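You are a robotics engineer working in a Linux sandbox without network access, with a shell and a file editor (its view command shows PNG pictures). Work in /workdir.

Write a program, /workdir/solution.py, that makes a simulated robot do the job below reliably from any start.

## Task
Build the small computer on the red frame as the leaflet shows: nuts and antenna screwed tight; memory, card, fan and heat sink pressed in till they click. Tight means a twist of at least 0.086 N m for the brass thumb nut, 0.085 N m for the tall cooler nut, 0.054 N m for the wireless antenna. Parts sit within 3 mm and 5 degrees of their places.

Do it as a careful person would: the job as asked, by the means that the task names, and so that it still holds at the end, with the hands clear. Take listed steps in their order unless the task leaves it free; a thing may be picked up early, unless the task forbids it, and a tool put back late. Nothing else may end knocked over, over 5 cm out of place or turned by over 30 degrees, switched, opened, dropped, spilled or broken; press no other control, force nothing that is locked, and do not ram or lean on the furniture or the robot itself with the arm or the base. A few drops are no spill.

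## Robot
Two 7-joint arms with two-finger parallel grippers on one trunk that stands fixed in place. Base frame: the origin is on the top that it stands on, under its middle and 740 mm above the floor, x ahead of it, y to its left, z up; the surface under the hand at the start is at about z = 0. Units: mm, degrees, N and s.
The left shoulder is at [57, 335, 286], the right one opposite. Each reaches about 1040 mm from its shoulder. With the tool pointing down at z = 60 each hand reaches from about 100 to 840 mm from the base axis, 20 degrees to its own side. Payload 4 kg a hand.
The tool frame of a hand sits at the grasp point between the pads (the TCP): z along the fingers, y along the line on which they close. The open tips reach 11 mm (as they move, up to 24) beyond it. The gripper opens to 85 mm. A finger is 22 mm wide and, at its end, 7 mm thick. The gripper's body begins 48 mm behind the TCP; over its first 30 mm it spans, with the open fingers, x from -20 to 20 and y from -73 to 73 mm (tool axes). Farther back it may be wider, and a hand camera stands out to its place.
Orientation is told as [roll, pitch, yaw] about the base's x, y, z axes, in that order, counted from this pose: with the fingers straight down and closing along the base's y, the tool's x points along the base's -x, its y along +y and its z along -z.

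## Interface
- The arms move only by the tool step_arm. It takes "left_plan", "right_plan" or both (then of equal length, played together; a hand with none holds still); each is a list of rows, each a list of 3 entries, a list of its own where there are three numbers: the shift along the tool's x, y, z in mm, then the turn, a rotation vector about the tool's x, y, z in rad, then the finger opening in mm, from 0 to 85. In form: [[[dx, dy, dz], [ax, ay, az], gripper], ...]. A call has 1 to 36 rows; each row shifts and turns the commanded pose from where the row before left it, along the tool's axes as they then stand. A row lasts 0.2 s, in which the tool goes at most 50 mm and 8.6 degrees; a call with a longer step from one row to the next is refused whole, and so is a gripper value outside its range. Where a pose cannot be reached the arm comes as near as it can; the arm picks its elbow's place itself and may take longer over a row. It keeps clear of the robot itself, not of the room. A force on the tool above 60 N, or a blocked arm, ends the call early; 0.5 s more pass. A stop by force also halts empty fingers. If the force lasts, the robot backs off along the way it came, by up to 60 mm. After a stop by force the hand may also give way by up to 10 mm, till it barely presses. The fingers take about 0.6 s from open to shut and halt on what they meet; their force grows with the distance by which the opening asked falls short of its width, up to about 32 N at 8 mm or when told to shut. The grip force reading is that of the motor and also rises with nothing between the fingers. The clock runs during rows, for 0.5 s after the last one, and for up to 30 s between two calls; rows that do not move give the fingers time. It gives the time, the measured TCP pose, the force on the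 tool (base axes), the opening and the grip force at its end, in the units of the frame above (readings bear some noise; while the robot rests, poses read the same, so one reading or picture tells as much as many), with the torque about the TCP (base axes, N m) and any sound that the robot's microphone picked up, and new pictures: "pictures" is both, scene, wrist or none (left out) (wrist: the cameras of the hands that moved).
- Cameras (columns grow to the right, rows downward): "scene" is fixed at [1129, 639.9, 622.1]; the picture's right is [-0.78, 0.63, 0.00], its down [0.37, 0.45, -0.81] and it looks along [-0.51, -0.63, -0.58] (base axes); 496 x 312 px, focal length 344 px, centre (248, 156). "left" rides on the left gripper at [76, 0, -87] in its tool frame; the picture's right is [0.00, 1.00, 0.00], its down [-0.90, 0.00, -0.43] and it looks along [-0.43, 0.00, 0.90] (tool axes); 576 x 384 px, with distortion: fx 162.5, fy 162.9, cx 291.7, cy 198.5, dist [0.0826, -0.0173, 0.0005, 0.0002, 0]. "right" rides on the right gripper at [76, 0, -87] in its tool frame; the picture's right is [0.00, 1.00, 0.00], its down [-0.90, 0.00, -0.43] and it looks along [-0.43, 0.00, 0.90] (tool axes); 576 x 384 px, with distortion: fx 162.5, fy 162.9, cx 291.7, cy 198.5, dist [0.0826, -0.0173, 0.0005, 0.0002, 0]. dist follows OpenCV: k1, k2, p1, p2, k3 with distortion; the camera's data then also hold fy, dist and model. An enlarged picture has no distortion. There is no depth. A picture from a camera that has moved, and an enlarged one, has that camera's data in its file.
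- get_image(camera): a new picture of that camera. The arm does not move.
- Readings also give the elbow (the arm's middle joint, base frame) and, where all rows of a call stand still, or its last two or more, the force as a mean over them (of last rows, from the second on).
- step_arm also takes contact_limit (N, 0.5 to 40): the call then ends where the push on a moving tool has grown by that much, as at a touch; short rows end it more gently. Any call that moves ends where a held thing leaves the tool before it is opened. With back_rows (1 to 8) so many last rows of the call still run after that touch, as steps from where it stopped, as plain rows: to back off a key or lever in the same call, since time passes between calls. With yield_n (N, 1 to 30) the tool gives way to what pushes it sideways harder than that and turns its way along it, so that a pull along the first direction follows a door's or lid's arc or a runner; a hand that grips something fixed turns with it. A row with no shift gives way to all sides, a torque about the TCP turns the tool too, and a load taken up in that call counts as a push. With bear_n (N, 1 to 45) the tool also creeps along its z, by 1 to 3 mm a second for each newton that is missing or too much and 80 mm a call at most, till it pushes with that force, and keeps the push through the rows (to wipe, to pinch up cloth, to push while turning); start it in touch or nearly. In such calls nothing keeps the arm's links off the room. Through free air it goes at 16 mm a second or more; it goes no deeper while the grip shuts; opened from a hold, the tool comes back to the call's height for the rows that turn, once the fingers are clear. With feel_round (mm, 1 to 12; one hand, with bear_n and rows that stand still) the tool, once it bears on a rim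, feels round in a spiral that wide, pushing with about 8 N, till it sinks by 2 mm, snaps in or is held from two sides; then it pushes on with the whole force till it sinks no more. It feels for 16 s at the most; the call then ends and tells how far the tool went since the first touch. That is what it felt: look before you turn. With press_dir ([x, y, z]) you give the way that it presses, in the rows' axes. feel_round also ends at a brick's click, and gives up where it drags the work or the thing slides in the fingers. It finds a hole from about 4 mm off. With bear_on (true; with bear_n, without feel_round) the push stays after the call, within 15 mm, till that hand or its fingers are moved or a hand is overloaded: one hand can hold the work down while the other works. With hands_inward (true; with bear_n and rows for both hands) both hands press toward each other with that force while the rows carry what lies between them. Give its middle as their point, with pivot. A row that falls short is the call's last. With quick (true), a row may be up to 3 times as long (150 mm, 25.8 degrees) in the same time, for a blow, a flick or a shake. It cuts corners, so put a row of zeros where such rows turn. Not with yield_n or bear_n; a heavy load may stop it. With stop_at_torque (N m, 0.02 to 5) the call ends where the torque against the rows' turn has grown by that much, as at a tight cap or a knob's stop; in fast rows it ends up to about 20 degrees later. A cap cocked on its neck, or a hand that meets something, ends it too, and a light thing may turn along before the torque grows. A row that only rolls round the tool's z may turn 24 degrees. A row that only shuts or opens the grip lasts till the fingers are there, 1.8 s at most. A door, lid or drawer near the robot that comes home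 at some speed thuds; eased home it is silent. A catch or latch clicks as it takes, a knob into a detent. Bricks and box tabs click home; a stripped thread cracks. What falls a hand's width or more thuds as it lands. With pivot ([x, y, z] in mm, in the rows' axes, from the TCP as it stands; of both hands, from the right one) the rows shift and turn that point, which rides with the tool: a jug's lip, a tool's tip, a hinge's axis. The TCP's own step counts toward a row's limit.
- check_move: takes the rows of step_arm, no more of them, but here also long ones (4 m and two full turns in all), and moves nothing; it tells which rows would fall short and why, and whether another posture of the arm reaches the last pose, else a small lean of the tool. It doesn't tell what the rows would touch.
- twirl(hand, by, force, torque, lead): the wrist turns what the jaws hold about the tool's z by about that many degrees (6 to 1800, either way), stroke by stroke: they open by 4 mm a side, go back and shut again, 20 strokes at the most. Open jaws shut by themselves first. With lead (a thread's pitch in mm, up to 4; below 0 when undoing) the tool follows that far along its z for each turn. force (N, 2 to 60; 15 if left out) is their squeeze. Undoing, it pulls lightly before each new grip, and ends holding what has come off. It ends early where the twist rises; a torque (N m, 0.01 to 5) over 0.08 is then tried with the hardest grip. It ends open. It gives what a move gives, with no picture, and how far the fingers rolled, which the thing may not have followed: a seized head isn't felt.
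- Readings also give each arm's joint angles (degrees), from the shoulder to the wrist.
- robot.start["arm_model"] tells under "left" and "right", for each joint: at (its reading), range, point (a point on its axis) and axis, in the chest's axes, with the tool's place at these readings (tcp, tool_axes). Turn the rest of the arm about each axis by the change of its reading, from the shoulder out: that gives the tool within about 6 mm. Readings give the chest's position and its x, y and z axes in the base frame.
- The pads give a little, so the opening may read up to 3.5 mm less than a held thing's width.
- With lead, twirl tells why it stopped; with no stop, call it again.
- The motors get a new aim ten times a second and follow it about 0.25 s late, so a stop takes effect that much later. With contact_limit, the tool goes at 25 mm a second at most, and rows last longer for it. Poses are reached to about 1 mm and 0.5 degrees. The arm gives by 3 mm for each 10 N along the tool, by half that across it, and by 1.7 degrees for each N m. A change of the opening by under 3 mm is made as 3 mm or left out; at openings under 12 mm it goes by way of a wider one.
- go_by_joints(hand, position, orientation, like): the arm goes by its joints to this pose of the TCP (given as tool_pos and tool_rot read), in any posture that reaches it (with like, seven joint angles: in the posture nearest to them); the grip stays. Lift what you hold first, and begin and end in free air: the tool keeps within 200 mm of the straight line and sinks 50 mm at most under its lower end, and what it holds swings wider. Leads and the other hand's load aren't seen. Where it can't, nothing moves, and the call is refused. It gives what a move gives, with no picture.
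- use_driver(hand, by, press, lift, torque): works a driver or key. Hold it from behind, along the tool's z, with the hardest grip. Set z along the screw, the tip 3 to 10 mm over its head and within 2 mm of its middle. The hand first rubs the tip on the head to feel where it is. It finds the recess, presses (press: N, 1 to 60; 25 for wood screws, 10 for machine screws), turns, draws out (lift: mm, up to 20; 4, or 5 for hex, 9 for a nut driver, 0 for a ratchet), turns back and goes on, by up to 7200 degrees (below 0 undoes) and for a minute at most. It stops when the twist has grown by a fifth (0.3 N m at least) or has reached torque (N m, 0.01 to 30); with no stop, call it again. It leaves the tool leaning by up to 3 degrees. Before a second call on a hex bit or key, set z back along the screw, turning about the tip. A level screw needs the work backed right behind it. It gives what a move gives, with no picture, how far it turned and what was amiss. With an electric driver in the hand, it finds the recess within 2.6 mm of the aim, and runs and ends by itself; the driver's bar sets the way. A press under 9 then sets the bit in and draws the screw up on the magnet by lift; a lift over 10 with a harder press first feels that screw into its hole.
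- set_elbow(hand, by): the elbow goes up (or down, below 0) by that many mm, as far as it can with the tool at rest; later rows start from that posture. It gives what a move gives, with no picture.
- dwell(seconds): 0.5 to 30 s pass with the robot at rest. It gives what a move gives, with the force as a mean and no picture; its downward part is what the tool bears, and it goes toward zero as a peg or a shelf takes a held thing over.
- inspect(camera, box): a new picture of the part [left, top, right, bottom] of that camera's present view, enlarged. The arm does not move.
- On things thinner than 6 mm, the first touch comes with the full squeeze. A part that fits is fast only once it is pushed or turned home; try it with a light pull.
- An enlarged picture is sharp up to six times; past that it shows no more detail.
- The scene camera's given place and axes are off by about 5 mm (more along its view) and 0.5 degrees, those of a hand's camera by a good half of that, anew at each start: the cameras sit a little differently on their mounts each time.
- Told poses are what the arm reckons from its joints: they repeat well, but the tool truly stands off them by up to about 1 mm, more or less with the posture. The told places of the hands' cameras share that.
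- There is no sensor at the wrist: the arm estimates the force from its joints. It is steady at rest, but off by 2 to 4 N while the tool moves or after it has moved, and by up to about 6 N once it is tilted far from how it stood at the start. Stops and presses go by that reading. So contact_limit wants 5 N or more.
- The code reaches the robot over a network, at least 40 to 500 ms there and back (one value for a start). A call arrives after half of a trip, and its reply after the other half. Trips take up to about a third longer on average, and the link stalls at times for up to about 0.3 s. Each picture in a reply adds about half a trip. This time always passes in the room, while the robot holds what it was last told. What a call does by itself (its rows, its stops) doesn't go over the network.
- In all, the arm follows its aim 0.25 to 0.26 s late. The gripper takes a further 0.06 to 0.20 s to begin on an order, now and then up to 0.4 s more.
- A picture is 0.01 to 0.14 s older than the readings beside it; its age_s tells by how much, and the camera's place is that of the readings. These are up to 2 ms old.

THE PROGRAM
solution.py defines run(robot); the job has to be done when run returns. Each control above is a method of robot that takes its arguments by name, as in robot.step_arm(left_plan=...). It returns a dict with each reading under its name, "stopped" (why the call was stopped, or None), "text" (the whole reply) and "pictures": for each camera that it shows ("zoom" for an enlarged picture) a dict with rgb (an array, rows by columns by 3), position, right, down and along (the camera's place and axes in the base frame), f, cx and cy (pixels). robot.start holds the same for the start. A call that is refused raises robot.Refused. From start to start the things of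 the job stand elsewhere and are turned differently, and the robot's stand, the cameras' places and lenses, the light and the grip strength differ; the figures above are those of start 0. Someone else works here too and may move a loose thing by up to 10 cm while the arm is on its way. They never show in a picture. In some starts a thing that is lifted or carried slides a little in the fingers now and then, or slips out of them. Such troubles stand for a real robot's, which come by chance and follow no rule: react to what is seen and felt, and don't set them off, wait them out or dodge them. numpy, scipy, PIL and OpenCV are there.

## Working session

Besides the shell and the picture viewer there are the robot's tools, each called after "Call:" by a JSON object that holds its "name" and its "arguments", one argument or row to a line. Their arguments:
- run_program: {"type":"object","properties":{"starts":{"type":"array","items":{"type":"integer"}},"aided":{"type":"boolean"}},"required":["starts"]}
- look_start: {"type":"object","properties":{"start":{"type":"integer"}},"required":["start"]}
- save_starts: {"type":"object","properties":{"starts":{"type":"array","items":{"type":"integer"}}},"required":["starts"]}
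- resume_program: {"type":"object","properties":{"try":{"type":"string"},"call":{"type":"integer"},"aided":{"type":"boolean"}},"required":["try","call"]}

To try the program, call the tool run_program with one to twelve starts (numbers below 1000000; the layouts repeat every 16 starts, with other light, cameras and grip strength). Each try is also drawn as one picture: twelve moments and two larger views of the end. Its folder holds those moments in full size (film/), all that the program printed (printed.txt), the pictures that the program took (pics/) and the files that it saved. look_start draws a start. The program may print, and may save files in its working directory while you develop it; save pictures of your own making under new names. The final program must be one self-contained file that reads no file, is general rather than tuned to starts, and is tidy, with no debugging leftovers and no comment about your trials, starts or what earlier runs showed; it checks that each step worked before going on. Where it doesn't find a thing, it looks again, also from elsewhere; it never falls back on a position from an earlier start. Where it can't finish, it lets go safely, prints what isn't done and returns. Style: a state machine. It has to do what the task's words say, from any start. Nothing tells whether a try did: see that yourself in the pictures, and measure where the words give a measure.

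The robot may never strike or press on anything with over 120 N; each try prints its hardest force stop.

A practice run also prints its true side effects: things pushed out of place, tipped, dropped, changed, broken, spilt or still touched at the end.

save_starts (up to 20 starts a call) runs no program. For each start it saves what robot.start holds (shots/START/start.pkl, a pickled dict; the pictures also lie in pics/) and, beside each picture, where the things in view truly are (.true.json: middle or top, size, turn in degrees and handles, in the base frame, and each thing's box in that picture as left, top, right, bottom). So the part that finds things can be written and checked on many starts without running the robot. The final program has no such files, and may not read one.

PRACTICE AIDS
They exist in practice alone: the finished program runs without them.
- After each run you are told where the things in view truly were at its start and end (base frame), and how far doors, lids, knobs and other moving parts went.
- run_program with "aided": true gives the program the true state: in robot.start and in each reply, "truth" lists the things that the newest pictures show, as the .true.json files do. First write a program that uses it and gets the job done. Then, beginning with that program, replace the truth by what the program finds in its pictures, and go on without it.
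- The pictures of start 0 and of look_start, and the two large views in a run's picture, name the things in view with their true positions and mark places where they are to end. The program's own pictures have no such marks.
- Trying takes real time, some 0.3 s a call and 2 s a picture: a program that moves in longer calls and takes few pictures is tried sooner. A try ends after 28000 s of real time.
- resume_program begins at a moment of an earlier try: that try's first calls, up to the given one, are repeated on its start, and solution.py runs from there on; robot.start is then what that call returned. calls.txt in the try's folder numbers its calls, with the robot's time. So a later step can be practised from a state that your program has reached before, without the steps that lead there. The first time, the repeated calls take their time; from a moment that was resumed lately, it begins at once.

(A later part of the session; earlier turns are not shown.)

```bash
cd /workdir && cat src/c_view.py src/d_tint.py
```

```text
# --------------------------------------------------------------------------
# Pictures, and fitting shapes to them.
# --------------------------------------------------------------------------

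class View:
    """One picture with its camera; for a hand's camera also the hand's pose and opening."""

    def __init__(self, picture, mount=np.eye(4), tones=None, tool=None, opening=85.0):
        self.rgb = picture['rgb']
        self.height, self.width = self.rgb.shape[:2]
        self.focal = np.array([picture['f'], picture.get('fy', picture['f'])])
        self.centre = np.array([picture['cx'], picture['cy']]) - 0.5
        self.bend = np.asarray(picture.get('dist', np.zeros(5)), float)
        self.told = axes_pose(picture['position'], picture['down'], picture['along'])
        self.pose = self.told @ mount
        self.tones, self.tool, self.opening = tones, tool, opening
        self.eye = self.pose[:3, 3]

    @cached_property
    def smooth(self):
        return smoothed(self.rgb)

    @cached_property
    def hsv(self):
        rgb = cv2.GaussianBlur(self.rgb, (0, 0), 0.8)
        return cv2.split(cv2.cvtColor(rgb if self.tones is None else cv2.LUT(rgb, self.tones), cv2.COLOR_RGB2HSV_FULL))

    @cached_property
    def edges(self):
        return edge_map(smoothed(self.rgb))

    def project(self, points, pose=None):
        pose = self.pose if pose is None else pose
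        x, y, z = pose[:3, :3].T.astype(points.dtype) @ points.reshape(-1, 3).T - (pose[:3, 3] @ pose[:3, :3]).astype(points.dtype)[:, None]
        flat = np.array([x, y]) / np.maximum(z, 1)
        if self.bend.any():
            square = np.minimum((flat ** 2).sum(0), 4)
            flat = flat * (1 + self.bend[0] * square + self.bend[1] * square ** 2)
        flat *= self.focal[:, None].astype(flat.dtype)
        flat += self.centre[:, None].astype(flat.dtype)
        return flat.T.reshape(*points.shape[:-1], 2)

    def on_level(self, pixels, z):
        """Where the lines of sight through these pixels meet the level z."""
        flat = bent = (np.asarray(pixels, float) - self.centre) / self.focal
        for _ in range(8 * self.bend.any()):
            square = np.minimum((flat ** 2).sum(-1, keepdims=True), 4.0)
            flat = bent / (1 + self.bend[0] * square + self.bend[1] * square ** 2)
        rays = np.concatenate([flat, np.ones_like(flat[..., :1])], -1) @ self.pose[:3, :3].T
        return self.eye + rays * (z - self.eye[2]) / np.minimum(rays[..., 2:], -1e-3)

    def scale(self, point):
        """Pixels per mm at a point."""
        return self.focal[0] / max((point - self.eye) @ self.pose[:3, 2], 20.0)

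    def holds(self, pixels, border=3):
        u, v = pixels[..., 0], pixels[..., 1]
        return (u > border) & (v > border) & (u < self.width - 1 - border) & (v < self.height - 1 - border)

    def frames(self, points, border=3):
        return self.holds(self.project(points), border)

    def sees(self, points, others=(), fingers=True):
        """Which points lie in the picture with neither the hand nor the other things in front."""
        clear = self.frames(points)
        if self.tool is not None and fingers:
            clear[clear] = ~piercing(self.tool, np.vstack(finger_solids(self.opening)), points[clear], self.eye, -0.8)
        for shape, pose in others:
            clear[clear] = ~piercing(pose, shape.solids, points[clear], self.eye, -0.3)
        return clear

    def soft_maps(self, tints, blur):
        """The maps of these colours, one under the other, and that of the edges, blurred by so many pixels and
        shrunk to suit; also the factor by which they are shrunk."""
        shrink = 2 ** int(np.log2(max(blur / 1.1, 1)))

        def soft(image, sigma):
            small = cv2.resize(image, None, fx=1 / shrink, fy=1 / shrink, interpolation=cv2.INTER_AREA)
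            return cv2.GaussianBlur(small, (0, 0), max(sigma / shrink, 0.3))

        return np.vstack([soft(tint_map(self.hsv, name), 0.6 * blur) for name in tints]), soft(self.edges, blur), shrink


def smoothed(rgb):
    return cv2.GaussianBlur(rgb.astype(np.float32), (0, 0), 0.8)


def sample(image, pixels):
    """Interpolated values of an image at pixels given in an array of any shape."""
    rows = np.ascontiguousarray(pixels, np.float32).reshape(len(pixels), -1, 2)
    values = [cv2.remap(image, part, None, cv2.INTER_LINEAR, borderMode=cv2.BORDER_REPLICATE)
              for part in np.array_split(rows, len(rows) // 30000 + 1)]
    return np.concatenate(values).reshape(*pixels.shape[:-1], *image.shape[2:])


def visible_edges(shape, pose, view, others=(), fingers=True):
    """The edge points in sight (in the shape's frame), their pixels and the edges' normals in the picture."""
    points, tangents = shape.edges(carry(inverse(pose), view.eye))
    placed = carry(pose, points)
    keep = view.sees(placed, others, fingers)
    keep[keep] = ~piercing(pose, shape.solids, placed[keep], view.eye)
    pixels = view.project(placed[keep])
    along = unit(view.project(carry(pose, points[keep] + 0.1 * tangents[keep])) - pixels)
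    return points[keep], pixels, along[:, ::-1] * (1, -1)


def edge_profiles(view, pixels, normals, reach):
    """The steps in colour along each normal, at every half pixel: their offsets, sizes and clearness."""
    offsets = np.arange(-np.ceil(reach) - 1.5, np.ceil(reach) + 1.6, 0.5)
    along = normals[:, ::-1] * (1, -1)
    spots = (pixels[:, None, None] + offsets[None, :, None, None] * normals[:, None, None]
             + np.array([-1.5, 0, 1.5])[None, None, :, None] * along[:, None, None])
    colours = sample(view.smooth, spots).mean(2)
    size = np.linalg.norm(colours[:, 2:] - colours[:, :-2], axis=2)
    return offsets[1:-1], size, np.tanh(size / (7 + 0.07 * colours[:, 1:-1].mean(2)))


def match_edges(view, pixels, normals, reach):
    """For each point, how far along its normal the likeliest edge lies, and how clear that edge is."""
    offsets, size, clear = edge_profiles(view, pixels, normals, reach)
    before, here, after = size[:, :-2], size[:, 1:-1], size[:, 2:]
    peak = (here >= before) & (here > after)
    merit = peak * clear[:, 1:-1] * here ** 0.3 * np.exp(-(offsets[1:-1] / reach) ** 2)
    rows, best = np.arange(len(pixels)), merit.argmax(1)
    a, b, c = before[rows, best], here[rows, best], after[rows, best]
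    fine = np.clip(0.25 * (a - c) / np.minimum(a - 2 * b + c, -1e-6), -0.5, 0.5)
    return offsets[1:-1][best] + fine, clear[:, 1:-1][rows, best] * peak[rows, best]


@dataclass
class Sighting:
    """A shape in a picture. place(x) gives the shape's pose and the camera's pose for the unknowns x."""
    shape: Shape
    view: View
    place: object
    others: tuple = ()
    fingers: bool = True


def adjust(sightings, sigma, reaches):
    """Moves the unknowns (prior: zero, give or take sigma) till the shapes' edges lie on the pictures' edges.

    Returns the unknowns and the share of the visible edges that found support.
    """
    sigma = np.asarray(sigma, float)
    x, support = np.zeros(len(sigma)), 0.0
    for reach in reaches:
        slopes, misses, weights, limits = [], [], [], []
        for item in sightings:
            pose, camera = item.place(x)
            seen_as = item.view.pose @ inverse(camera) @ pose
            points, pixels, normals = visible_edges(item.shape, seen_as, item.view, item.others, item.fingers)
            if len(points) < 4:
                continue
            limit = max(1.5, reach * item.view.scale(carry(seen_as, points.mean(0))))
            miss, weight = match_edges(item.view, pixels, normals, limit)
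            moved = [item.place(x + 0.01 * axis) for axis in np.eye(len(x))]
            slopes.append(np.column_stack([
                ((item.view.project(carry(p, points), c) - pixels) * normals).sum(1) / 0.01 for p, c in moved]))
            misses.append(miss)
            weights.append(weight ** 2)
            limits.append(np.full(len(miss), limit))
        if not misses:
            return x, 0.0
        slope, miss, weight, limit = (np.concatenate(v) for v in (slopes, misses, weights, limits))
        step = np.zeros(len(x))
        for _ in range(6):
            trust = 0.3 * weight / (1 + ((miss - slope @ step) / (0.4 * limit)) ** 2) ** 2
            step = np.linalg.solve(slope.T @ (slope * trust[:, None]) + np.diag(sigma ** -2),
                                   slope.T @ (trust * miss) - x / sigma ** 2)
        x = x + step
        support = np.mean((np.abs(miss - slope @ step) < 0.8 * limit) & (weight > 0.15))
    return x, support


def fit(shape, pose, views, sigma, others=(), reaches=(2.0, 1.4, 1.0, 0.7, 0.5, 0.4), axes=np.eye(4)):
    """The pose near this one that suits the pictures best, and its share of supported edges; sigma counts along the axes."""
    local = inverse(axes) @ pose @ shift(shape.middle)

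    def placed(x):
        return axes @ nudged(local, x) @ shift(-shape.middle)

    x, support = adjust([Sighting(shape, view, lambda x, view=view: (placed(x), view.pose), others) for view in views], sigma, reaches)
    return placed(x), support


# --------------------------------------------------------------------------
# Searching pictures for a shape, by its colours and its edges.
# --------------------------------------------------------------------------

# Each colour: its hue and the width round it, the ramp of its saturation and that of its brightness.
TINTS = {
    'red': (5, 9, (0.5, 0.62), (0.1, 0.2)),
    'mat': (202, 10, (0.2, 0.33), (0.15, 0.25)),
    'wood': (34, 6, (0.25, 0.38), (0.15, 0.25)),
    'green': (138, 32, (0.15, 0.35), (0.04, 0.1)),
    'brass': (39, 8, (0.6, 0.74), (0.1, 0.2)),
    'olive': (108, 62, (0.2, 0.33), (0.06, 0.12)),
    'orange': (22, 6, (0.5, 0.68), (0.35, 0.5)),
    'copper': (24, 22, (0.02, 0.15), (0.05, 0.15)),
    'purple': (270, 20, (0.25, 0.45), (0.08, 0.16)),
    'teal': (181, 12, (0.55, 0.75), (0.05, 0.12)),
    'blue': (222, 12, (0.55, 0.72), (0.0, 0.05)),
    'pale': (0, 180, (0.33, 0.2), (0.25, 0.4)),
    'grey': (0, 180, (0.3, 0.18), (0.0, 0.05)),
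    'steel': (25, 25, (0.5, 0.36), (0.6, 0.45)),
    'black': (0, 180, (-1, 0), (0.42, 0.26)),
    'glare': (58, 7, (0.06, 0.14), (0.9, 0.97)),
}
ALSO = {'brass': 'glare', 'olive': 'brass', 'steel': 'grey'}


def ramp(values, start, end):
    return np.clip((values - start) / (end - start), 0, 1)


@lru_cache(None)
def tint_tables(name):
    middle, width, saturations, values = TINTS[name]
    levels = np.arange(256) / 255
    tables = ramp(np.abs(wrapped(358.6 * levels - middle)), width + 6, width), ramp(levels, *saturations), ramp(levels, *values)
    return np.uint8(np.round(255 * np.array(tables)))


def tint_map(hsv, name):
    """A map, from 0 to 255, of how well each pixel shows this colour."""
    def both(a, b):
        return cv2.multiply(a, b, scale=1 / 255)

    if name == 'any':
        return np.full_like(hsv[0], 200)
    if name == 'ground':
        return cv2.max(both(tint_map(hsv, 'mat'), ~tint_map(hsv, 'blue')), both(tint_map(hsv, 'wood'), ~tint_map(hsv, 'brass')))
    hue, saturation, value = map(cv2.LUT, hsv, tint_tables(name))
    tint = both(both(hue, saturation), value)
    return cv2.max(tint, tint_map(hsv, ALSO[name])) if name in ALSO else tint


def tone_curves(views):
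    """The table that gives the red frame and the blue mat in a camera's pictures their usual colours."""
    usual = np.log([(197, 62, 43), (99, 151, 184)])
    shown = np.log([np.percentile(np.vstack([view.rgb[tint_map(view.hsv, name) > 100] for view in views] + [np.exp(colour)]), 65, axis=0) + 0.5
                    for name, colour in zip(('red', 'mat'), usual)])
    gamma = np.clip((shown[0] - shown[1]) @ (usual[0] - usual[1]) / ((shown[0] - shown[1]) ** 2).sum(), 0.75, 1.45)
    gains = np.exp((usual - gamma * shown).mean(0))
    return np.uint8(np.clip(gains * np.arange(256)[:, None, None] ** gamma, 0, 255))


def edge_map(rgb):
    """Thin edges as vectors: their length (up to 1000) tells how clear an edge is, their angle is twice that of its normal."""
    across, down = (cv2.Sobel(rgb, cv2.CV_32F, *order, scale=1 / 8) for order in ((1, 0), (0, 1)))
    total = np.ones((1, 3), np.float32)
    doubled = cv2.transform(across * across - down * down, total), cv2.transform(2 * across * down, total)
    square, angle = cv2.cartToPolar(*doubled)
    pixels, normals = np.dstack(np.indices(square.shape, np.float32)[::-1]), np.dstack([np.cos(angle / 2), np.sin(angle / 2)])
    crest = (square >= sample(square, pixels + normals)) & (square >= sample(square, pixels - normals))
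    clear = 1000 * crest * np.tanh(square / (4 + 0.022 * cv2.transform(rgb, total)) ** 2) / (square + 1e-6)
    return np.dstack([clear * part for part in doubled]).astype(np.int16)


SIGHTS = unit([(np.cos(2.4 * k) * np.sqrt(1 - z * z), np.sin(2.4 * k) * np.sqrt(1 - z * z), z)
               for k, z in enumerate(np.linspace(-1, 1, 260))])


def spread(chosen, weights=None, count=48):
    """The numbers of so many items, evenly drawn from the chosen ones (from all, if none is chosen)."""
    numbers = np.flatnonzero(chosen | ~chosen.any())
    total = np.cumsum(np.ones(len(numbers)) if weights is None else weights[numbers])
    return numbers[np.searchsorted(total, (np.arange(count) + 0.5) / count * total[-1])]


@lru_cache(None)
def aspect(shape, number):
    """What shows of a shape along one line of sight: spots and their colours, edge points and their
    directions, points of the outline and the ways out from them."""
    eye, here = shape.middle + (200 + shape.radius) * SIGHTS[number], np.eye(4)
    colours = np.array([shape.palette.index(name) for name in shape.tints])
    order = np.argsort(colours, kind='stable')
    spots, colours = shape.spots[order], colours[order]
    shown = ~piercing(here, shape.solids, spots, eye)
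    # A small patch of its own colour tells more than its size alone would say.
    painted = spread(shown, (np.bincount(colours, shown)[colours] + 1) ** -0.5)
    points, tangents = (values[::1 + len(shape.points) // 400] for values in shape.edges(eye))
    shown = ~piercing(here, shape.solids, points, eye)
    rims, ways = np.vstack([points, points]), unit(np.cross(np.vstack([tangents, -tangents]), SIGHTS[number]))
    outside = np.tile(shown, 2)
    for out in (1.5, 4):
        outside[outside] = ~piercing(here, shape.solids, eye + 3 * (rims + out * ways - eye)[outside], eye)
    edge, rim = spread(shown), spread(outside)
    return np.float32([spots[painted], points[edge], tangents[edge], rims[rim], ways[rim]]), colours[painted]


def nearness(view, others, over):
    """A map of how far from the camera the hand or one of the other things is, where one shows and stands over that level."""
    depth = np.full((view.height, view.width), 10000, np.int16)
    corners = [carry(pose, shape.corners) for shape, pose in others]
    corners += [carry(view.tool, box_corners(box)) for box in np.vstack(finger_solids(view.opening))] if view.tool is not None else []
    boxes = np.vstack([np.zeros((0, 3)), *corners]).reshape(-1, 8, 3)
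    boxes = boxes[(boxes[..., 2].max(1) > over) & (((boxes - view.eye) @ view.pose[:3, 2]).min(1) > 5)]
    distances, pixels = np.linalg.norm(boxes.mean(1) - view.eye, axis=1), view.project(boxes).round().astype(np.int32)
    for box in np.argsort(-distances):
        cv2.fillConvexPoly(depth, cv2.convexHull(np.ascontiguousarray(pixels[box])), int(distances[box]))
    return depth


class Likeness:
    """Scores many poses of a shape at once, from 0 to 1, by how well its colours and edges show in the views.

    Other things hide it if they stand over the given level, unless they are that far behind it.
    """

    def __init__(self, shape, views, others=(), behind=1e3, over=-1.0, ground='ground'):
        self.shape, self.views, self.behind = shape, views, behind
        self.tints = shape.palette + (ground,)
        self.depths = [nearness(view, others, over) for view in views]
        self.maps = {}

    def soft_maps(self, view, blur):
        blur = 0.7 * 1.5 ** max(round(np.log(blur / 0.7) / np.log(1.5)), 0)
        if self.maps.get(view, (None,))[0] != blur:
            self.maps[view] = blur, *view.soft_maps(self.tints, blur)
        return self.maps[view]

    def chosen(self, middles, most):
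        """For each view, the numbers of the places for which it is among the best."""
        faults = []
        for view, depth in zip(self.views, self.depths):
            pixels, distances = view.project(middles), np.linalg.norm(middles - view.eye, axis=1)
            inset = np.minimum(pixels, (view.width, view.height) - pixels).min(1) * distances / view.focal[0] / self.shape.radius
            hidden = sample(depth, pixels) < distances + self.behind
            faults.append(np.where(inset > -0.9, distances + 150 * np.clip(0.8 - inset, 0, 2) + 150 * hidden, np.inf))
        worst = np.sort(faults, axis=0)[:most][-1]
        return [np.flatnonzero(np.isfinite(fault) & (fault <= worst)) for fault in faults]

    def __call__(self, poses, blur, stride=1, most=5):
        if len(poses) > 1500 * stride:
            return np.concatenate([self(part, blur, stride, most) for part in np.array_split(poses, len(poses) // (1200 * stride) + 1)])
        shape, tints = self.shape, len(self.shape.palette)
        sums, counts = np.zeros((2, tints + 2, len(poses)))
        middles = poses[:, :3, :3] @ shape.middle + poses[:, :3, 3]
        for view, depth, inside in zip(self.views, self.depths, self.chosen(middles, most)):
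            if not len(inside):
                continue
            axes, origins = np.float32(poses[inside, :3, :3].transpose(0, 2, 1)), np.float32(poses[inside, None, :3, 3])
            sights = np.einsum('nij,nj->ni', axes, view.eye - middles[inside])
            numbers, rows = np.unique(np.float32(sights).dot(SIGHTS.T.astype(np.float32)).argmax(1), return_inverse=True)
            places, colours = (np.array(column) for column in zip(*(aspect(shape, number) for number in numbers)))
            spots, points, tangents, rims, ways = places[..., ::stride, :].swapaxes(0, 1)
            places = np.hstack([spots, rims + (1.5 + blur) * ways, points, points + tangents])[rows] @ axes + origins
            pixels = view.project(places).reshape(len(inside), 4, -1, 2).swapaxes(0, 1)
            shown = view.holds(pixels[:3]) & (np.stack([sample(depth, part) for part in pixels[:3]])
                                              > np.linalg.norm(sights, axis=1)[:, None] + self.behind)
            width, tint_maps, edges, shrink = self.soft_maps(view, blur * view.focal[0] / np.linalg.norm(sights, axis=1).mean())
            u, v = np.moveaxis(pixels[3] - pixels[2], -1, 0)
            pixels = (pixels[:3] + 0.5) / shrink - 0.5
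            found, colours = sample(edges, pixels[2]), colours[rows, ::stride]
            along = (found[..., 0] * (v * v - u * u) - found[..., 1] * (2 * u * v)) / (u * u + v * v + 1e-9)
            pixels[0, ..., 1] += len(edges) * colours
            pixels[1, ..., 1] += len(edges) * tints
            painted = sample(tint_maps, pixels[0]) / np.float32(255)
            terms = [(painted, shown[0] & (colours == k)) for k in range(tints)]
            terms += [(sample(tint_maps, pixels[1]) / np.float32(255), shown[1]), (np.clip(along * (width / 400), 0, 1), shown[2])]
            for k, (values, valid) in enumerate(terms):
                sums[k, inside] += np.einsum('ij,ij->i', values, valid) * stride
                counts[k, inside] += np.count_nonzero(valid, axis=1) * stride
        logs = np.log(0.08 + 0.92 * (sums + 0.3) / (counts + 1))
        colour = ((logs * counts)[:tints].sum(0) - 12) / (counts[:tints].sum(0) + 6)
        self.terms = np.exp([colour, logs[-2], logs[-1]]).T
        return np.exp(0.45 * colour + 0.25 * logs[-2] + 0.3 * logs[-1]) * (1 - 0.5 * np.exp(-counts[-1] / 20))


def jolted(poses, steps, middle):
    """Each pose turned about the thing's middle and shifted by its step."""
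    out = poses.copy()
    out[:, :3, :3] = Rotation.from_rotvec(steps[:, 3:], degrees=True).as_matrix() @ poses[:, :3, :3]
    out[:, :3, 3] += steps[:, :3] + (poses[:, :3, :3] - out[:, :3, :3]) @ middle
    return out


def climb(likeness, poses, sigma, blurs, cost=None, tries=80):
    """Improves each pose by trying ever smaller jolts; returns the poses and their scores, the best first."""
    chance, shape = np.random.default_rng(0), likeness.shape
    for blur in blurs:
        steps = chance.normal(size=(len(poses), tries, 6)) * sigma * blur / blurs[0]
        steps *= chance.uniform(0.2, 1, (len(poses), tries, 1)) * (chance.random(steps.shape) < 0.7)
        steps[:, 0] = 0
        trials = jolted(np.repeat(poses, tries, 0), steps.reshape(-1, 6), shape.middle)
        scores = (likeness(trials, blur) - (cost(trials) if cost else 0)).reshape(len(poses), tries)
        poses, scores = trials[scores.argmax(1) + tries * np.arange(len(poses))], scores.max(1)
    order = np.argsort(-scores)
    return poses[order], scores[order]


def distinct(poses, scores, shape, distance, places=6, each=4):
    """The best poses that are unlike each other: a few at each of a few places."""
    order = np.argsort(-scores)
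    middles, axes, kept = (poses[:, :3, :3] @ shape.middle + poses[:, :3, 3])[order], poses[order, :3, :3], []
    free = np.ones(len(order), bool)
    while free.any() and len(kept) < places * each:
        first = free.argmax()
        kept.append(first)
        away = np.linalg.norm(middles - middles[first], axis=1)
        free &= (away > distance) | ((axes * axes[first]).sum((1, 2)) < 1 + 2 * np.cos(np.radians(25)))
        if (away[kept] < 2 * distance).sum() >= each:
            free &= away > 2 * distance
    return poses[order[kept]]


def likely_places(likeness, grid, level, blur):
    """The points of the grid over which, at that level, most views show the shape's colours and not the ground."""
    shows, seen, tops = np.zeros(len(grid)), np.zeros(len(grid)), grid + level * Z
    for view, depth, inside in zip(likeness.views, likeness.depths, likeness.chosen(tops, 5)):
        if len(inside):
            pixels, distances = view.project(tops[inside]), np.linalg.norm(tops[inside] - view.eye, axis=1)
            clear = view.holds(pixels) & (sample(depth, pixels) > distances + likeness.behind)
            _, maps, edges, shrink = likeness.soft_maps(view, blur * view.focal[0] / distances.mean())
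            maps = maps.reshape(-1, *edges.shape[:2]) / np.float32(255)
            ground = maps[-1] * (likeness.tints[-1] != 'any')
            shows[inside] += clear * sample(np.minimum(maps[:-1].sum(0), 1 - ground), (pixels + 0.5) / shrink - 0.5)
            seen[inside] += clear
    shares = shows / (seen + 0.5)
    return grid[np.argsort(-shares)[:min((shares > 0.3).sum(), 700)]]


def sweep_views(likeness, stances, region, levels, turns):
    """Likely poses of a thing that rests in one of these stances, on one of these levels, anywhere in the region."""
    shape = likeness.shape
    pitch = float(np.clip(np.sqrt(shape.radius * np.ptp(shape.bounds, axis=0).min()) / 4.5, 2.5, 12))
    grid = np.stack(np.meshgrid(*(np.arange(low, high + pitch, pitch) for low, high in region), [0.0]), -1).reshape(-1, 3)
    poses = []
    for stance, level in itertools.product(stances, levels):
        rested = shape.rested(shift(-carry(stance, shape.middle)) @ stance, level)
        whole = 360 / turns if abs(stance[2, 2]) > 0.9 else 360
        yawed = [turn(Z, yaw) @ rested for yaw in np.arange(0, whole, min(np.degrees(1.4 * pitch / shape.radius), 24))]
        places = likely_places(likeness, grid, shape.heights(rested)[1], 0.6 * pitch)
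        batch = np.tile(yawed, (len(places), 1, 1))
        batch[:, :3, 3] += np.repeat(places, len(yawed), 0)
        if len(batch):
            poses.append(batch[np.argsort(-likeness(batch, 0.6 * pitch, stride=4, most=3))[:600]])
    if not poses:
        return np.zeros((0, 4, 4)), np.zeros(0)
    poses = np.concatenate(poses)
    scores = likeness(poses, 0.5 * pitch)

    def afloat(trials):
        lowest = (trials[:, 2, :3] @ box_corners(shape.bounds).T).min(1) + trials[:, 2, 3]
        return 0.02 * (np.maximum(min(levels) - 5 - lowest, 0) + np.maximum(lowest - max(levels) - 4, 0))

    spin, blurs = np.degrees(pitch / shape.radius), np.geomspace(0.5 * pitch, 0.7, 8)
    sigma = 0.7 * np.array([pitch, pitch, pitch, 1.5 * spin, 1.5 * spin, spin])
    poses, scores = climb(likeness, distinct(poses, scores, shape, 2 * pitch, 6, 3), sigma, blurs[:3], afloat, 50)
    return climb(likeness, distinct(poses, scores, shape, 2 * pitch, 4, 2), sigma * blurs[3] / blurs[0], blurs[3:], afloat, 60)
```

```bash
cd /workdir && cat src/d_trace.py src/e_arm.py
```

```text
# --------------------------------------------------------------------------
# Telling from close by exactly how a shape lies.
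# --------------------------------------------------------------------------

BEARINGS = 12


def edge_fields(view, scale):
    """For each of a few bearings of an edge's normal, and each pixel: how far the nearest such edge is along that normal
    and altogether, and how much that speaks for an edge at the pixel, which is little where such edges are everywhere."""
    clear, doubled = cv2.cartToPolar(*np.float32(np.moveaxis(view.edges, 2, 0)))
    rows, columns = np.indices(clear.shape, np.float32)
    fields = np.zeros((BEARINGS, *clear.shape, 3), np.int8)
    for bearing, fields_here in zip(np.arange(BEARINGS) * np.pi / BEARINGS, fields):
        edges = (clear > P['clear']) & (np.cos(doubled - np.float32(2 * bearing)) > 0.9)
        edges[0, 0] = True
        distance, labels = cv2.distanceTransformWithLabels(np.uint8(~edges), cv2.DIST_L2, 3, labelType=cv2.DIST_LABEL_PIXEL)
        along = columns * np.float32(np.cos(bearing)) + rows * np.float32(np.sin(bearing))
        near = np.exp(-0.5 * (distance / np.float32(max(P['tol'] * scale, 1.2))) ** 2)
        chance = cv2.blur(near, (int(P['win'] * scale),) * 2) + P['floor']
        for k, values in enumerate((along[edges][labels - 1] - along, distance, 30 * np.log(P['miss'] + (1 - P['miss']) * near / chance))):
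            fields_here[..., k] = np.clip(values, -127, 127).round()
    return fields


P = dict(clear=250, tol=0.4, win=9, floor=0.04, miss=0.35, colour=0.6)


@lru_cache(3000)
def wires(shape, sight):
    """Evenly spread points on the edges that show along a line of sight, their directions, and the length that each stands for."""
    eye = shape.middle + (120 + shape.radius / 2) * unit(sight)
    points, tangents = shape.edges(eye)
    lengths = np.linalg.norm(np.cross(tangents, unit(points - eye)), axis=1) * shape.spacing
    shown = ~piercing(np.eye(4), shape.solids, points, eye)
    chosen = spread(shown, lengths + 1e-3, 144)
    return np.float32([points[chosen], tangents[chosen]]), lengths[shown].sum() / len(chosen)


class Tracer(Likeness):
    """Draws many poses of a shape at once onto the edges in enlarged pictures, and tells how much speaks for each."""

    def __init__(self, shape, views, near, *others, **options):
        super().__init__(shape, views, *others, **options)
        self.fields = [edge_fields(view, view.scale(near)) for view in views]

    def wires(self, poses, view):
        sights = np.einsum('nji,nj->ni', poses[:, :3, :3], view.eye - carry(poses, self.shape.middle))
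        sights, rows = np.unique((9 * unit(sights)).round(), axis=0, return_inverse=True)
        return [np.array(column)[rows.ravel()] for column in zip(*(wires(self.shape, tuple(sight)) for sight in sights))]

    def traced(self, poses, number, wired):
        """For each edge point: its place from the thing's middle, the way in which a shift moves it across its edge, how far
        it has to go that way, how far its nearest edge is, how much that speaks for it, and whether it can be seen."""
        view, seen_as = self.views[number], np.float32(inverse(self.views[number].pose) @ poses)
        points, tangents = np.moveaxis(wired @ seen_as[:, None, :3, :3].swapaxes(-1, -2), 1, 0)
        x, y, z = np.moveaxis(points + seen_as[:, None, :3, 3], -1, 0)
        x, y, pitch = x / z, y / z, z / np.float32(view.focal[0])
        bearing = np.arctan2(tangents[..., 0] - x * tangents[..., 2], y * tangents[..., 2] - tangents[..., 1])
        sector = (bearing * (BEARINGS / np.pi)).round().astype(int)
        pixels = np.stack([x, y], -1) * np.float32(view.focal) + np.float32(view.centre)
        column, row = np.moveaxis(pixels.round().clip(0, (view.width - 1, view.height - 1)).astype(int), -1, 0)
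        across, distance, merit = np.moveaxis(self.fields[number][sector % BEARINGS, row, column], -1, 0)
        cos, sin = np.cos(bearing), np.sin(bearing)
        across = np.where(sector // BEARINGS % 2, -across, across) + (column - pixels[..., 0]) * cos + (row - pixels[..., 1]) * sin
        middles = carry(seen_as, self.shape.middle)
        shown = view.holds(pixels) & (self.depths[number][row, column] > np.linalg.norm(middles, axis=1)[:, None] + self.behind)
        back = np.float32(view.pose[:3, :3].T)
        levers = (points + np.float32(seen_as[:, :3, 3] - middles)[:, None]) @ back
        return levers, np.stack([cos, sin, -cos * x - sin * y], -1) @ back, across * pitch, distance * pitch, merit / 30, shown

    def pulled(self, poses, sigma, reaches, axes=np.eye(4)):
        """The poses, each drawn onto the edges within these reaches, in steps of about sigma along the axes."""
        turned = np.kron(np.eye(2), axes[:3, :3])
        stiffness = turned @ np.diag(np.maximum(sigma, 1e-3) ** -2.0) @ turned.T
        for round_, reach in enumerate(reaches):
            if round_ % 3 == 0:
                wired = [self.wires(poses, view)[0] for view in self.views]
            normal, pull = np.tile(stiffness, (len(poses), 1, 1)), 0
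            for number in range(len(self.views)):
                levers, ways, misses, distances, _, shown = self.traced(poses, number, wired[number])
                slopes = np.concatenate([ways, np.radians(np.cross(levers, ways))], -1)
                trusted = (slopes * np.float32(shown / (1 + (distances / reach) ** 2) ** 2 / reach)[..., None]).swapaxes(1, 2)
                normal, pull = normal + trusted @ slopes, pull + trusted @ np.float32(misses[..., None])
            poses = jolted(poses, np.linalg.solve(normal, pull)[..., 0], self.shape.middle)
        return poses

    def evidence(self, poses):
        """For each pose, how much its edges speak for it, for each millimetre of the thing's size and each view."""
        total = 0
        for number, view in enumerate(self.views):
            wired, length = self.wires(poses, view)
            *_, merits, shown = self.traced(poses, number, wired)
            total = total + (merits * shown).sum(1) * length
        return total / (10 * self.shape.radius * len(self.views))

    def worth(self, poses):
        """What the edges and the colours together say for each pose."""
        return self.evidence(poses) + P['colour'] * np.log(self(poses, 1.0, stride=2) / 0.6)


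def settle(tracer, pose, ways, starts):
    """The pose that the pictures bear out best, and its worth: near this one, turned in one of these ways, or near the other starts."""
    shape, chance = tracer.shape, np.random.default_rng(0)
    spin = np.degrees(1 / shape.radius)
    sigma, ways = np.array([1, 1, 1, spin, spin, spin]), shift(shape.middle) @ ways @ shift(-shape.middle)

    landmarks = shape.bounds[:, 2:] * Z if shape.rods and not shape.rods[0][0] else box_corners(shape.bounds)

    def round_about(poses, count, size):
        steps = chance.normal(size=(count, 6)) * size * chance.uniform(0.1, 1, (count, 1)) * (chance.random((count, 6)) < 0.7)
        return jolted(poses[np.arange(count) % len(poses)], steps, shape.middle)

    def likely(poses, count):
        trials = round_about(np.array(poses), 25 * count, (8, 8, 4, 25, 25, 8))
        return list(trials[np.argsort(-tracer(trials, 2.5, stride=3))[:count]])

    trials, best = [*round_about(pose[None], 60, 5 * sigma), *likely([*(pose @ ways), *(shape.levelled(pose) @ ways)], 200)], []
    trials = np.array(trials + (likely(starts, 100) if starts else []))
    for rounds in range(1, 8):
        trials = np.array([*best, *tracer.pulled(trials, 2 * sigma, (4, 2.8, 2, 1.4, 1, 0.6))])
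        worths = tracer.worth(trials) - 0.05 * (1 - trials[:, 2, 2])
        corners, free, best = carry(trials, landmarks), worths.copy(), []
        while len(best) < 14 and np.isfinite(free).any():
            best.append(trials[free.argmax()])
            free[np.abs(corners - corners[free.argmax()]).max((1, 2)) < 2 + 0.3 * len(best)] = -np.inf
        if rounds >= 4 and worths.max() < worths[0] + 0.03:
            break
        trials = np.concatenate([round_about(np.array(best[:1] * 3 + best[:3] + best), 180, 6 * sigma * (1, 1, 1, 1.5, 1.5, 1)),
                                 round_about(best[0] @ ways, 50, 4 * sigma)])
    return best[0], worths.max()


# --------------------------------------------------------------------------
# The arms.
# --------------------------------------------------------------------------

class Trouble(Exception):
    """A step didn't work out."""


class Dropped(Trouble):
    """The held thing is no longer between the fingers."""


@dataclass
class Load:
    """A part in a hand: the grip that was meant, its pose in the tool's frame, and that pose as the last picture showed it."""
    part: object
    grip: object
    pose: np.ndarray
    shown: np.ndarray = None


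class Arm:
    """One arm with its gripper and its camera."""

    UPPER, FORE, WRIST = 420.8, 314.4, 309.5    # shoulder to elbow, elbow to wrist, wrist to TCP
    REACH = 728.0                               # shoulder to wrist, with the elbow still a little bent
    GIVE = np.array([0.15, 0.15, 0.3])          # mm for each newton, along the tool's axes
    MOUNT = shift(76.35, 0, -87.25) @ turn(Y, -25.5) @ turn(Z, 90)      # the camera, as told, in the tool's frame

    def __init__(self, robot, name):
        self.robot, self.name = robot, name
        self.side = 1 if name == 'left' else -1
        start = robot.start
        self.shoulder = np.add(start['chest position'], start['arm_model'][name]['point'][1])
        self.heard, self.load, self.asked = [], None, 85.0
        self.lens, self.mount_error, self.tones = View(start['pictures'][name]), np.eye(4), None
        self.anchor, self.bias = np.zeros((2, 3))       # added to the places told of the camera and of the tool
        self.note(start)
        self.resync()
        self.rest_pose = self.posed((400, 500 * self.side, 330), -Z, 0)

    # -- readings

    def note(self, reply):
        position, angles = reply[self.name + '_tool_pos'], reply[self.name + '_tool_rot']
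        self.pose = shift(position + self.bias)
        self.pose[:3, :3] = Rotation.from_euler('xyz', angles, degrees=True).as_matrix() @ DOWNWARD[:3, :3]
        self.opening = reply[self.name + '_grip_width']
        self.force = np.array(reply[self.name + '_force'])
        self.roll = self.side * reply[self.name + '_joint angles'][6]
        self.time, self.said = reply['time'], reply['text']
        self.heard += re.findall(r'heard: (.*)', self.said)
        if self.load:
            self.load.part.pose = self.pose @ self.load.pose

    def resync(self):
        self.aim, self.samples = self.pose, 1

    # -- reach

    def limbs(self, poses):
        """Where the elbow, held up, and the wrist are."""
        wrist = poses[..., :3, 3] - self.WRIST * poses[..., :3, 2]
        stretch = np.linalg.norm(wrist - self.shoulder, axis=-1, keepdims=True)
        way = (wrist - self.shoulder) / stretch
        along = np.minimum((stretch ** 2 + self.FORE ** 2 - self.UPPER ** 2) / (2 * stretch), self.FORE)
        return wrist - along * way + np.sqrt(np.maximum(self.FORE ** 2 - along ** 2, 0)) * unit(Z - way[..., 2:] * way), wrist

    def posture(self, poses):
        """The wrist's distance from the shoulder and the angles of its three joints; at a roll of 0 the camera is outermost."""
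        elbow, wrist = self.limbs(poses)
        forearm, axis = unit(wrist - elbow), poses[..., :3, 2]
        hinge = unit(np.cross(forearm, axis))
        return (np.linalg.norm(wrist - self.shoulder, axis=-1), angle_about(forearm, unit(np.cross(Z, wrist - self.shoulder)), hinge),
                angle_between(forearm, axis), angle_about(axis, hinge, -poses[..., :3, 1]))

    def effort(self, poses, lift=0.0):
        """How awkward these poses are; infinite where the arm can't take them or rise from them by the lift."""
        stretch, twist, bend, roll = self.posture(raised(poses, lift))
        elbow, wrist = self.limbs(poses)
        able = ((stretch > 265) & (stretch <= self.REACH) & (np.abs(twist) < 110) & (bend > 12) & (bend < 110) & (np.abs(roll) < 150)
                & (self.side * wrist[..., 1] > -290) & (self.side * poses[..., 1, 3] > -300))
        excess = [(stretch - 700) / 40, (np.abs(roll) - 100) / 50, (40 - bend) / 25, (np.abs(twist) - 70) / 40]
        return np.where(able, (np.maximum(excess, 0) ** 2).sum(0), np.inf)

    def posed(self, position, axis, roll):
        pose = axes_pose(position, np.cross(axis, np.subtract(position, self.shoulder)), axis)
        return pose @ turn(Z, roll - self.posture(pose)[3])

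    def within_reach(self, pose, limit=REACH - 2):
        """The pose, leaning outward about the TCP as far as is needed to reach it."""
        leans = np.arange(0, 50, 0.5)[:, None] * unit(np.cross(pose[:3, 3] - self.shoulder, Z))
        wrists = pose[:3, 3] - self.WRIST * Rotation.from_rotvec(leans, degrees=True).apply(pose[:3, 2].copy())
        return nudged(pose, np.r_[0, 0, 0, leans[np.maximum(np.linalg.norm(wrists - self.shoulder, axis=1), limit).argmin()]])

    def aimed(self, point, back, roll):
        """The tool pointing at a point from so far back, as upright as the arm can hold it."""
        axis = self.within_reach(self.posed(point + back * Z, -Z, roll))[:3, 2]
        return self.posed(point - back * axis, axis, roll)

    def off(self, pose, part, spare=8.0):
        """The tool's pose, drawn up along its fingers' faces till their tips are over the part."""
        way = unit(Z - pose[2, 1] * pose[:3, 1])
        lowest = carry(pose, box_corners(((-11, -20, 0), (11, 20, 25.5))))[:, 2].min()
        return self.within_reach(shift(way / way[2] * max(part.corners[:, 2].max() + spare - lowest, spare)) @ pose, self.REACH + 2)

    def sweep(self, start, end):
        """Poses from start to end, along which the hand rolls the way that its last joint allows."""
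        first, last = self.posture(start)[3], self.posture(end)[3]
        first -= 360 * round((first - self.roll) / 360)
        count = 1 + int(max(abs(last - first) / 16, apart(start, end)[0] / 45, angle_between(start[:3, 2], end[:3, 2]) / 12))
        poses = []
        for share in np.arange(1, count) / count:
            between = start + share * (end - start)
            poses.append(self.within_reach(self.posed(between[:3, 3], unit(between[:3, 2]), first + share * (last - first))))
        return poses + [end]

    # -- moves

    def rows(self, poses, step):
        """Rows through the poses; a number among them is the fingers' opening from there on."""
        rows, here = [], self.aim
        for goal in poses:
            if np.ndim(goal) == 0:
                self.asked = float(goal)
                continue
            distance, angle = apart(here, goal)
            count = int(np.ceil(max(distance / step, angle / 8.4) - 1e-4))
            stride = gap(here, goal) / max(count, 1)
            for _ in range(count):
                axes = here[:3, :3].T
                rows.append([(axes @ stride[:3]).tolist(), np.radians(axes @ stride[3:]).tolist(), self.asked])
                here = nudged(here, stride)
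        return rows

    def rest_rows(self, count):
        return [[[0, 0, 0], [0, 0, 0], self.asked]] * count

    def roll_rows(self, degrees, advance=0.0):
        count = max(1, int(np.ceil(abs(degrees) / 23.5)))
        return [[[0, 0, advance / count], [0, 0, np.radians(degrees / count)], self.asked]] * count

    def play(self, rows, **options):
        """Runs rows; returns why they were cut short, or None."""
        for first in range(0, len(rows), 36):
            reply = self.robot.step_arm(**{self.name + '_plan': rows[first:first + 36]}, **options)
            self.note(reply)
            if reply['stopped']:
                self.resync()
            if self.load and ('left the tool' in self.said or self.opening < self.load.grip.widths[0] - 5):
                raise Dropped('it slipped out of the fingers')
            if reply['stopped']:
                return reply['stopped']
        return None

    def move(self, *poses, step=46.0, rest=0, **options):
        """Goes through the poses in straight lines; returns why it was cut short, or None."""
        stopped = self.play(self.rows(poses, step) + self.rest_rows(rest), **options)
        distance, angle = apart(self.pose, poses[-1])
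        if stopped or distance > 3 or angle > 2:
            self.resync()
        else:
            # The rows count from the commanded pose, which the readings show only to within the joints' play.
            self.samples = min(self.samples + 1, 3)
            self.aim = nudged(poses[-1], gap(poses[-1], self.pose) / self.samples)
        return stopped

    def go(self, *poses, **options):
        """A move through free air, which has to arrive."""
        stopped = self.move(*poses, **options)
        if not stopped and 3 < apart(self.pose, poses[-1])[0] < 30:
            stopped = self.move(poses[-1], step=15, rest=2)
        distance, angle = apart(self.pose, poses[-1])
        if stopped or distance > 6 or angle > 4:
            raise Trouble(f'the {self.name} arm did not arrive ({stopped or "out of reach"})')

    def creep(self, *poses):
        """Goes slowly till it arrives or touches something; returns the way that is left."""
        if self.move(*poses, step=4.5, contact_limit=7) and apart(self.pose, poses[-1])[0] > 1.5:
            self.move(poses[-1], step=3, contact_limit=9)
        return apart(self.pose, poses[-1])[0]

    def pressing(self, force):
        """The aim that makes the tool push straight down from where it is."""
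        return self.pose @ shift(-force * self.GIVE * self.pose[2, :3])

    def feel_round(self, force=8):
        """Lets what is held sink into an opening that it has just missed; tells whether it was felt to be in."""
        stopped = self.play(self.rest_rows(10), bear_n=force, feel_round=3, press_dir=(-self.pose[2, :3]).tolist())
        inside = 'held from two sides' in self.said
        self.resync()
        if not stopped:
            self.aim = self.pressing(force)
            self.move(self.pose, step=3)
        return inside

    def push(self, force):
        """Pushes down from a touch with about this force, and comes back."""
        start, deep = self.aim, self.pressing(force)
        rows = self.rows([deep], 2.5)
        self.aim = deep
        rows += self.rest_rows(3) + self.rows([start], 5)
        self.aim = start
        self.play(rows)

    def grip(self, opening):
        self.asked = float(np.clip(opening, 0, 85))
        self.play(self.rest_rows(3))

    def stroke(self, degrees, back, width, pitch):
        """Turns what is between the fingers, following its thread, lets go of it and rolls back."""
        advance, self.asked = pitch * degrees / 360, width - 2
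        rows = self.rest_rows(2) + self.roll_rows(degrees, advance) + self.rest_rows(2)
        self.asked = slack(width)
        stopped = self.play(rows + self.rest_rows(2) + self.roll_rows(-back, -advance) + self.rest_rows(1))
        self.resync()
        if stopped:
            raise Trouble(f'the turning was stopped ({stopped})')

    def twirl(self, **options):
        """Tells whether the twist rose to the torque that was asked for."""
        self.note(self.robot.twirl(hand=self.name, **options))
        self.resync()
        self.asked = min(self.opening, 85.0)
        return 'rose to the torque' in self.said

    def unwind(self):
        """Goes by the joints to a plain posture, elbow up, at the arm's own side."""
        goal = self.rest_pose
        angles = Rotation.from_matrix(goal[:3, :3] @ DOWNWARD[:3, :3]).as_euler('xyz', degrees=True)
        like = [-self.side * heading(goal[:3, 3] - self.shoulder), 10, 0, 90, 0, 80, 0]
        try:
            self.note(self.robot.go_by_joints(hand=self.name, position=goal[:3, 3].tolist(), orientation=angles.tolist(), like=like))
            self.resync()
        except self.robot.Refused:
            self.go(*self.sweep(self.aim, goal))

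    # -- pictures

    def look(self, box):
        picture = self.robot.inspect(camera=self.name, box=[round(v) for v in box])['pictures']['zoom']
        view = View({**picture, 'position': picture['position'] + self.anchor}, self.mount_error, self.tones, opening=self.opening)
        view.tool = view.told @ inverse(self.MOUNT)
        # The tool's readings stand a little off its camera's; they are brought into line with the pictures.
        miss = gap(self.pose, view.tool)[:3]
        self.bias, self.pose = self.bias + miss / 2, view.tool
        self.aim = shift(miss / 2) @ self.aim
        return view

    def look_at(self, points, margin=10.0):
        """An enlarged picture that takes in these points."""
        camera = self.pose @ self.MOUNT @ self.mount_error
        pixels = self.lens.project(np.atleast_2d(points), camera)
        size = np.array([self.lens.width, self.lens.height])
        spare = margin * self.lens.focal[0] / np.linalg.norm(np.mean(np.atleast_2d(points), 0) - camera[:3, 3])
        low, high = np.clip(pixels.min(0) - spare, 0, size), np.clip(pixels.max(0) + spare, 0, size)
        half = size * np.clip(((high - low) / size).max(), 1 / 6, 0.8) / 2
        middle = np.clip((low + high) / 2, half, size - half)
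        return self.look([*(middle - half), *(middle + half)])
```

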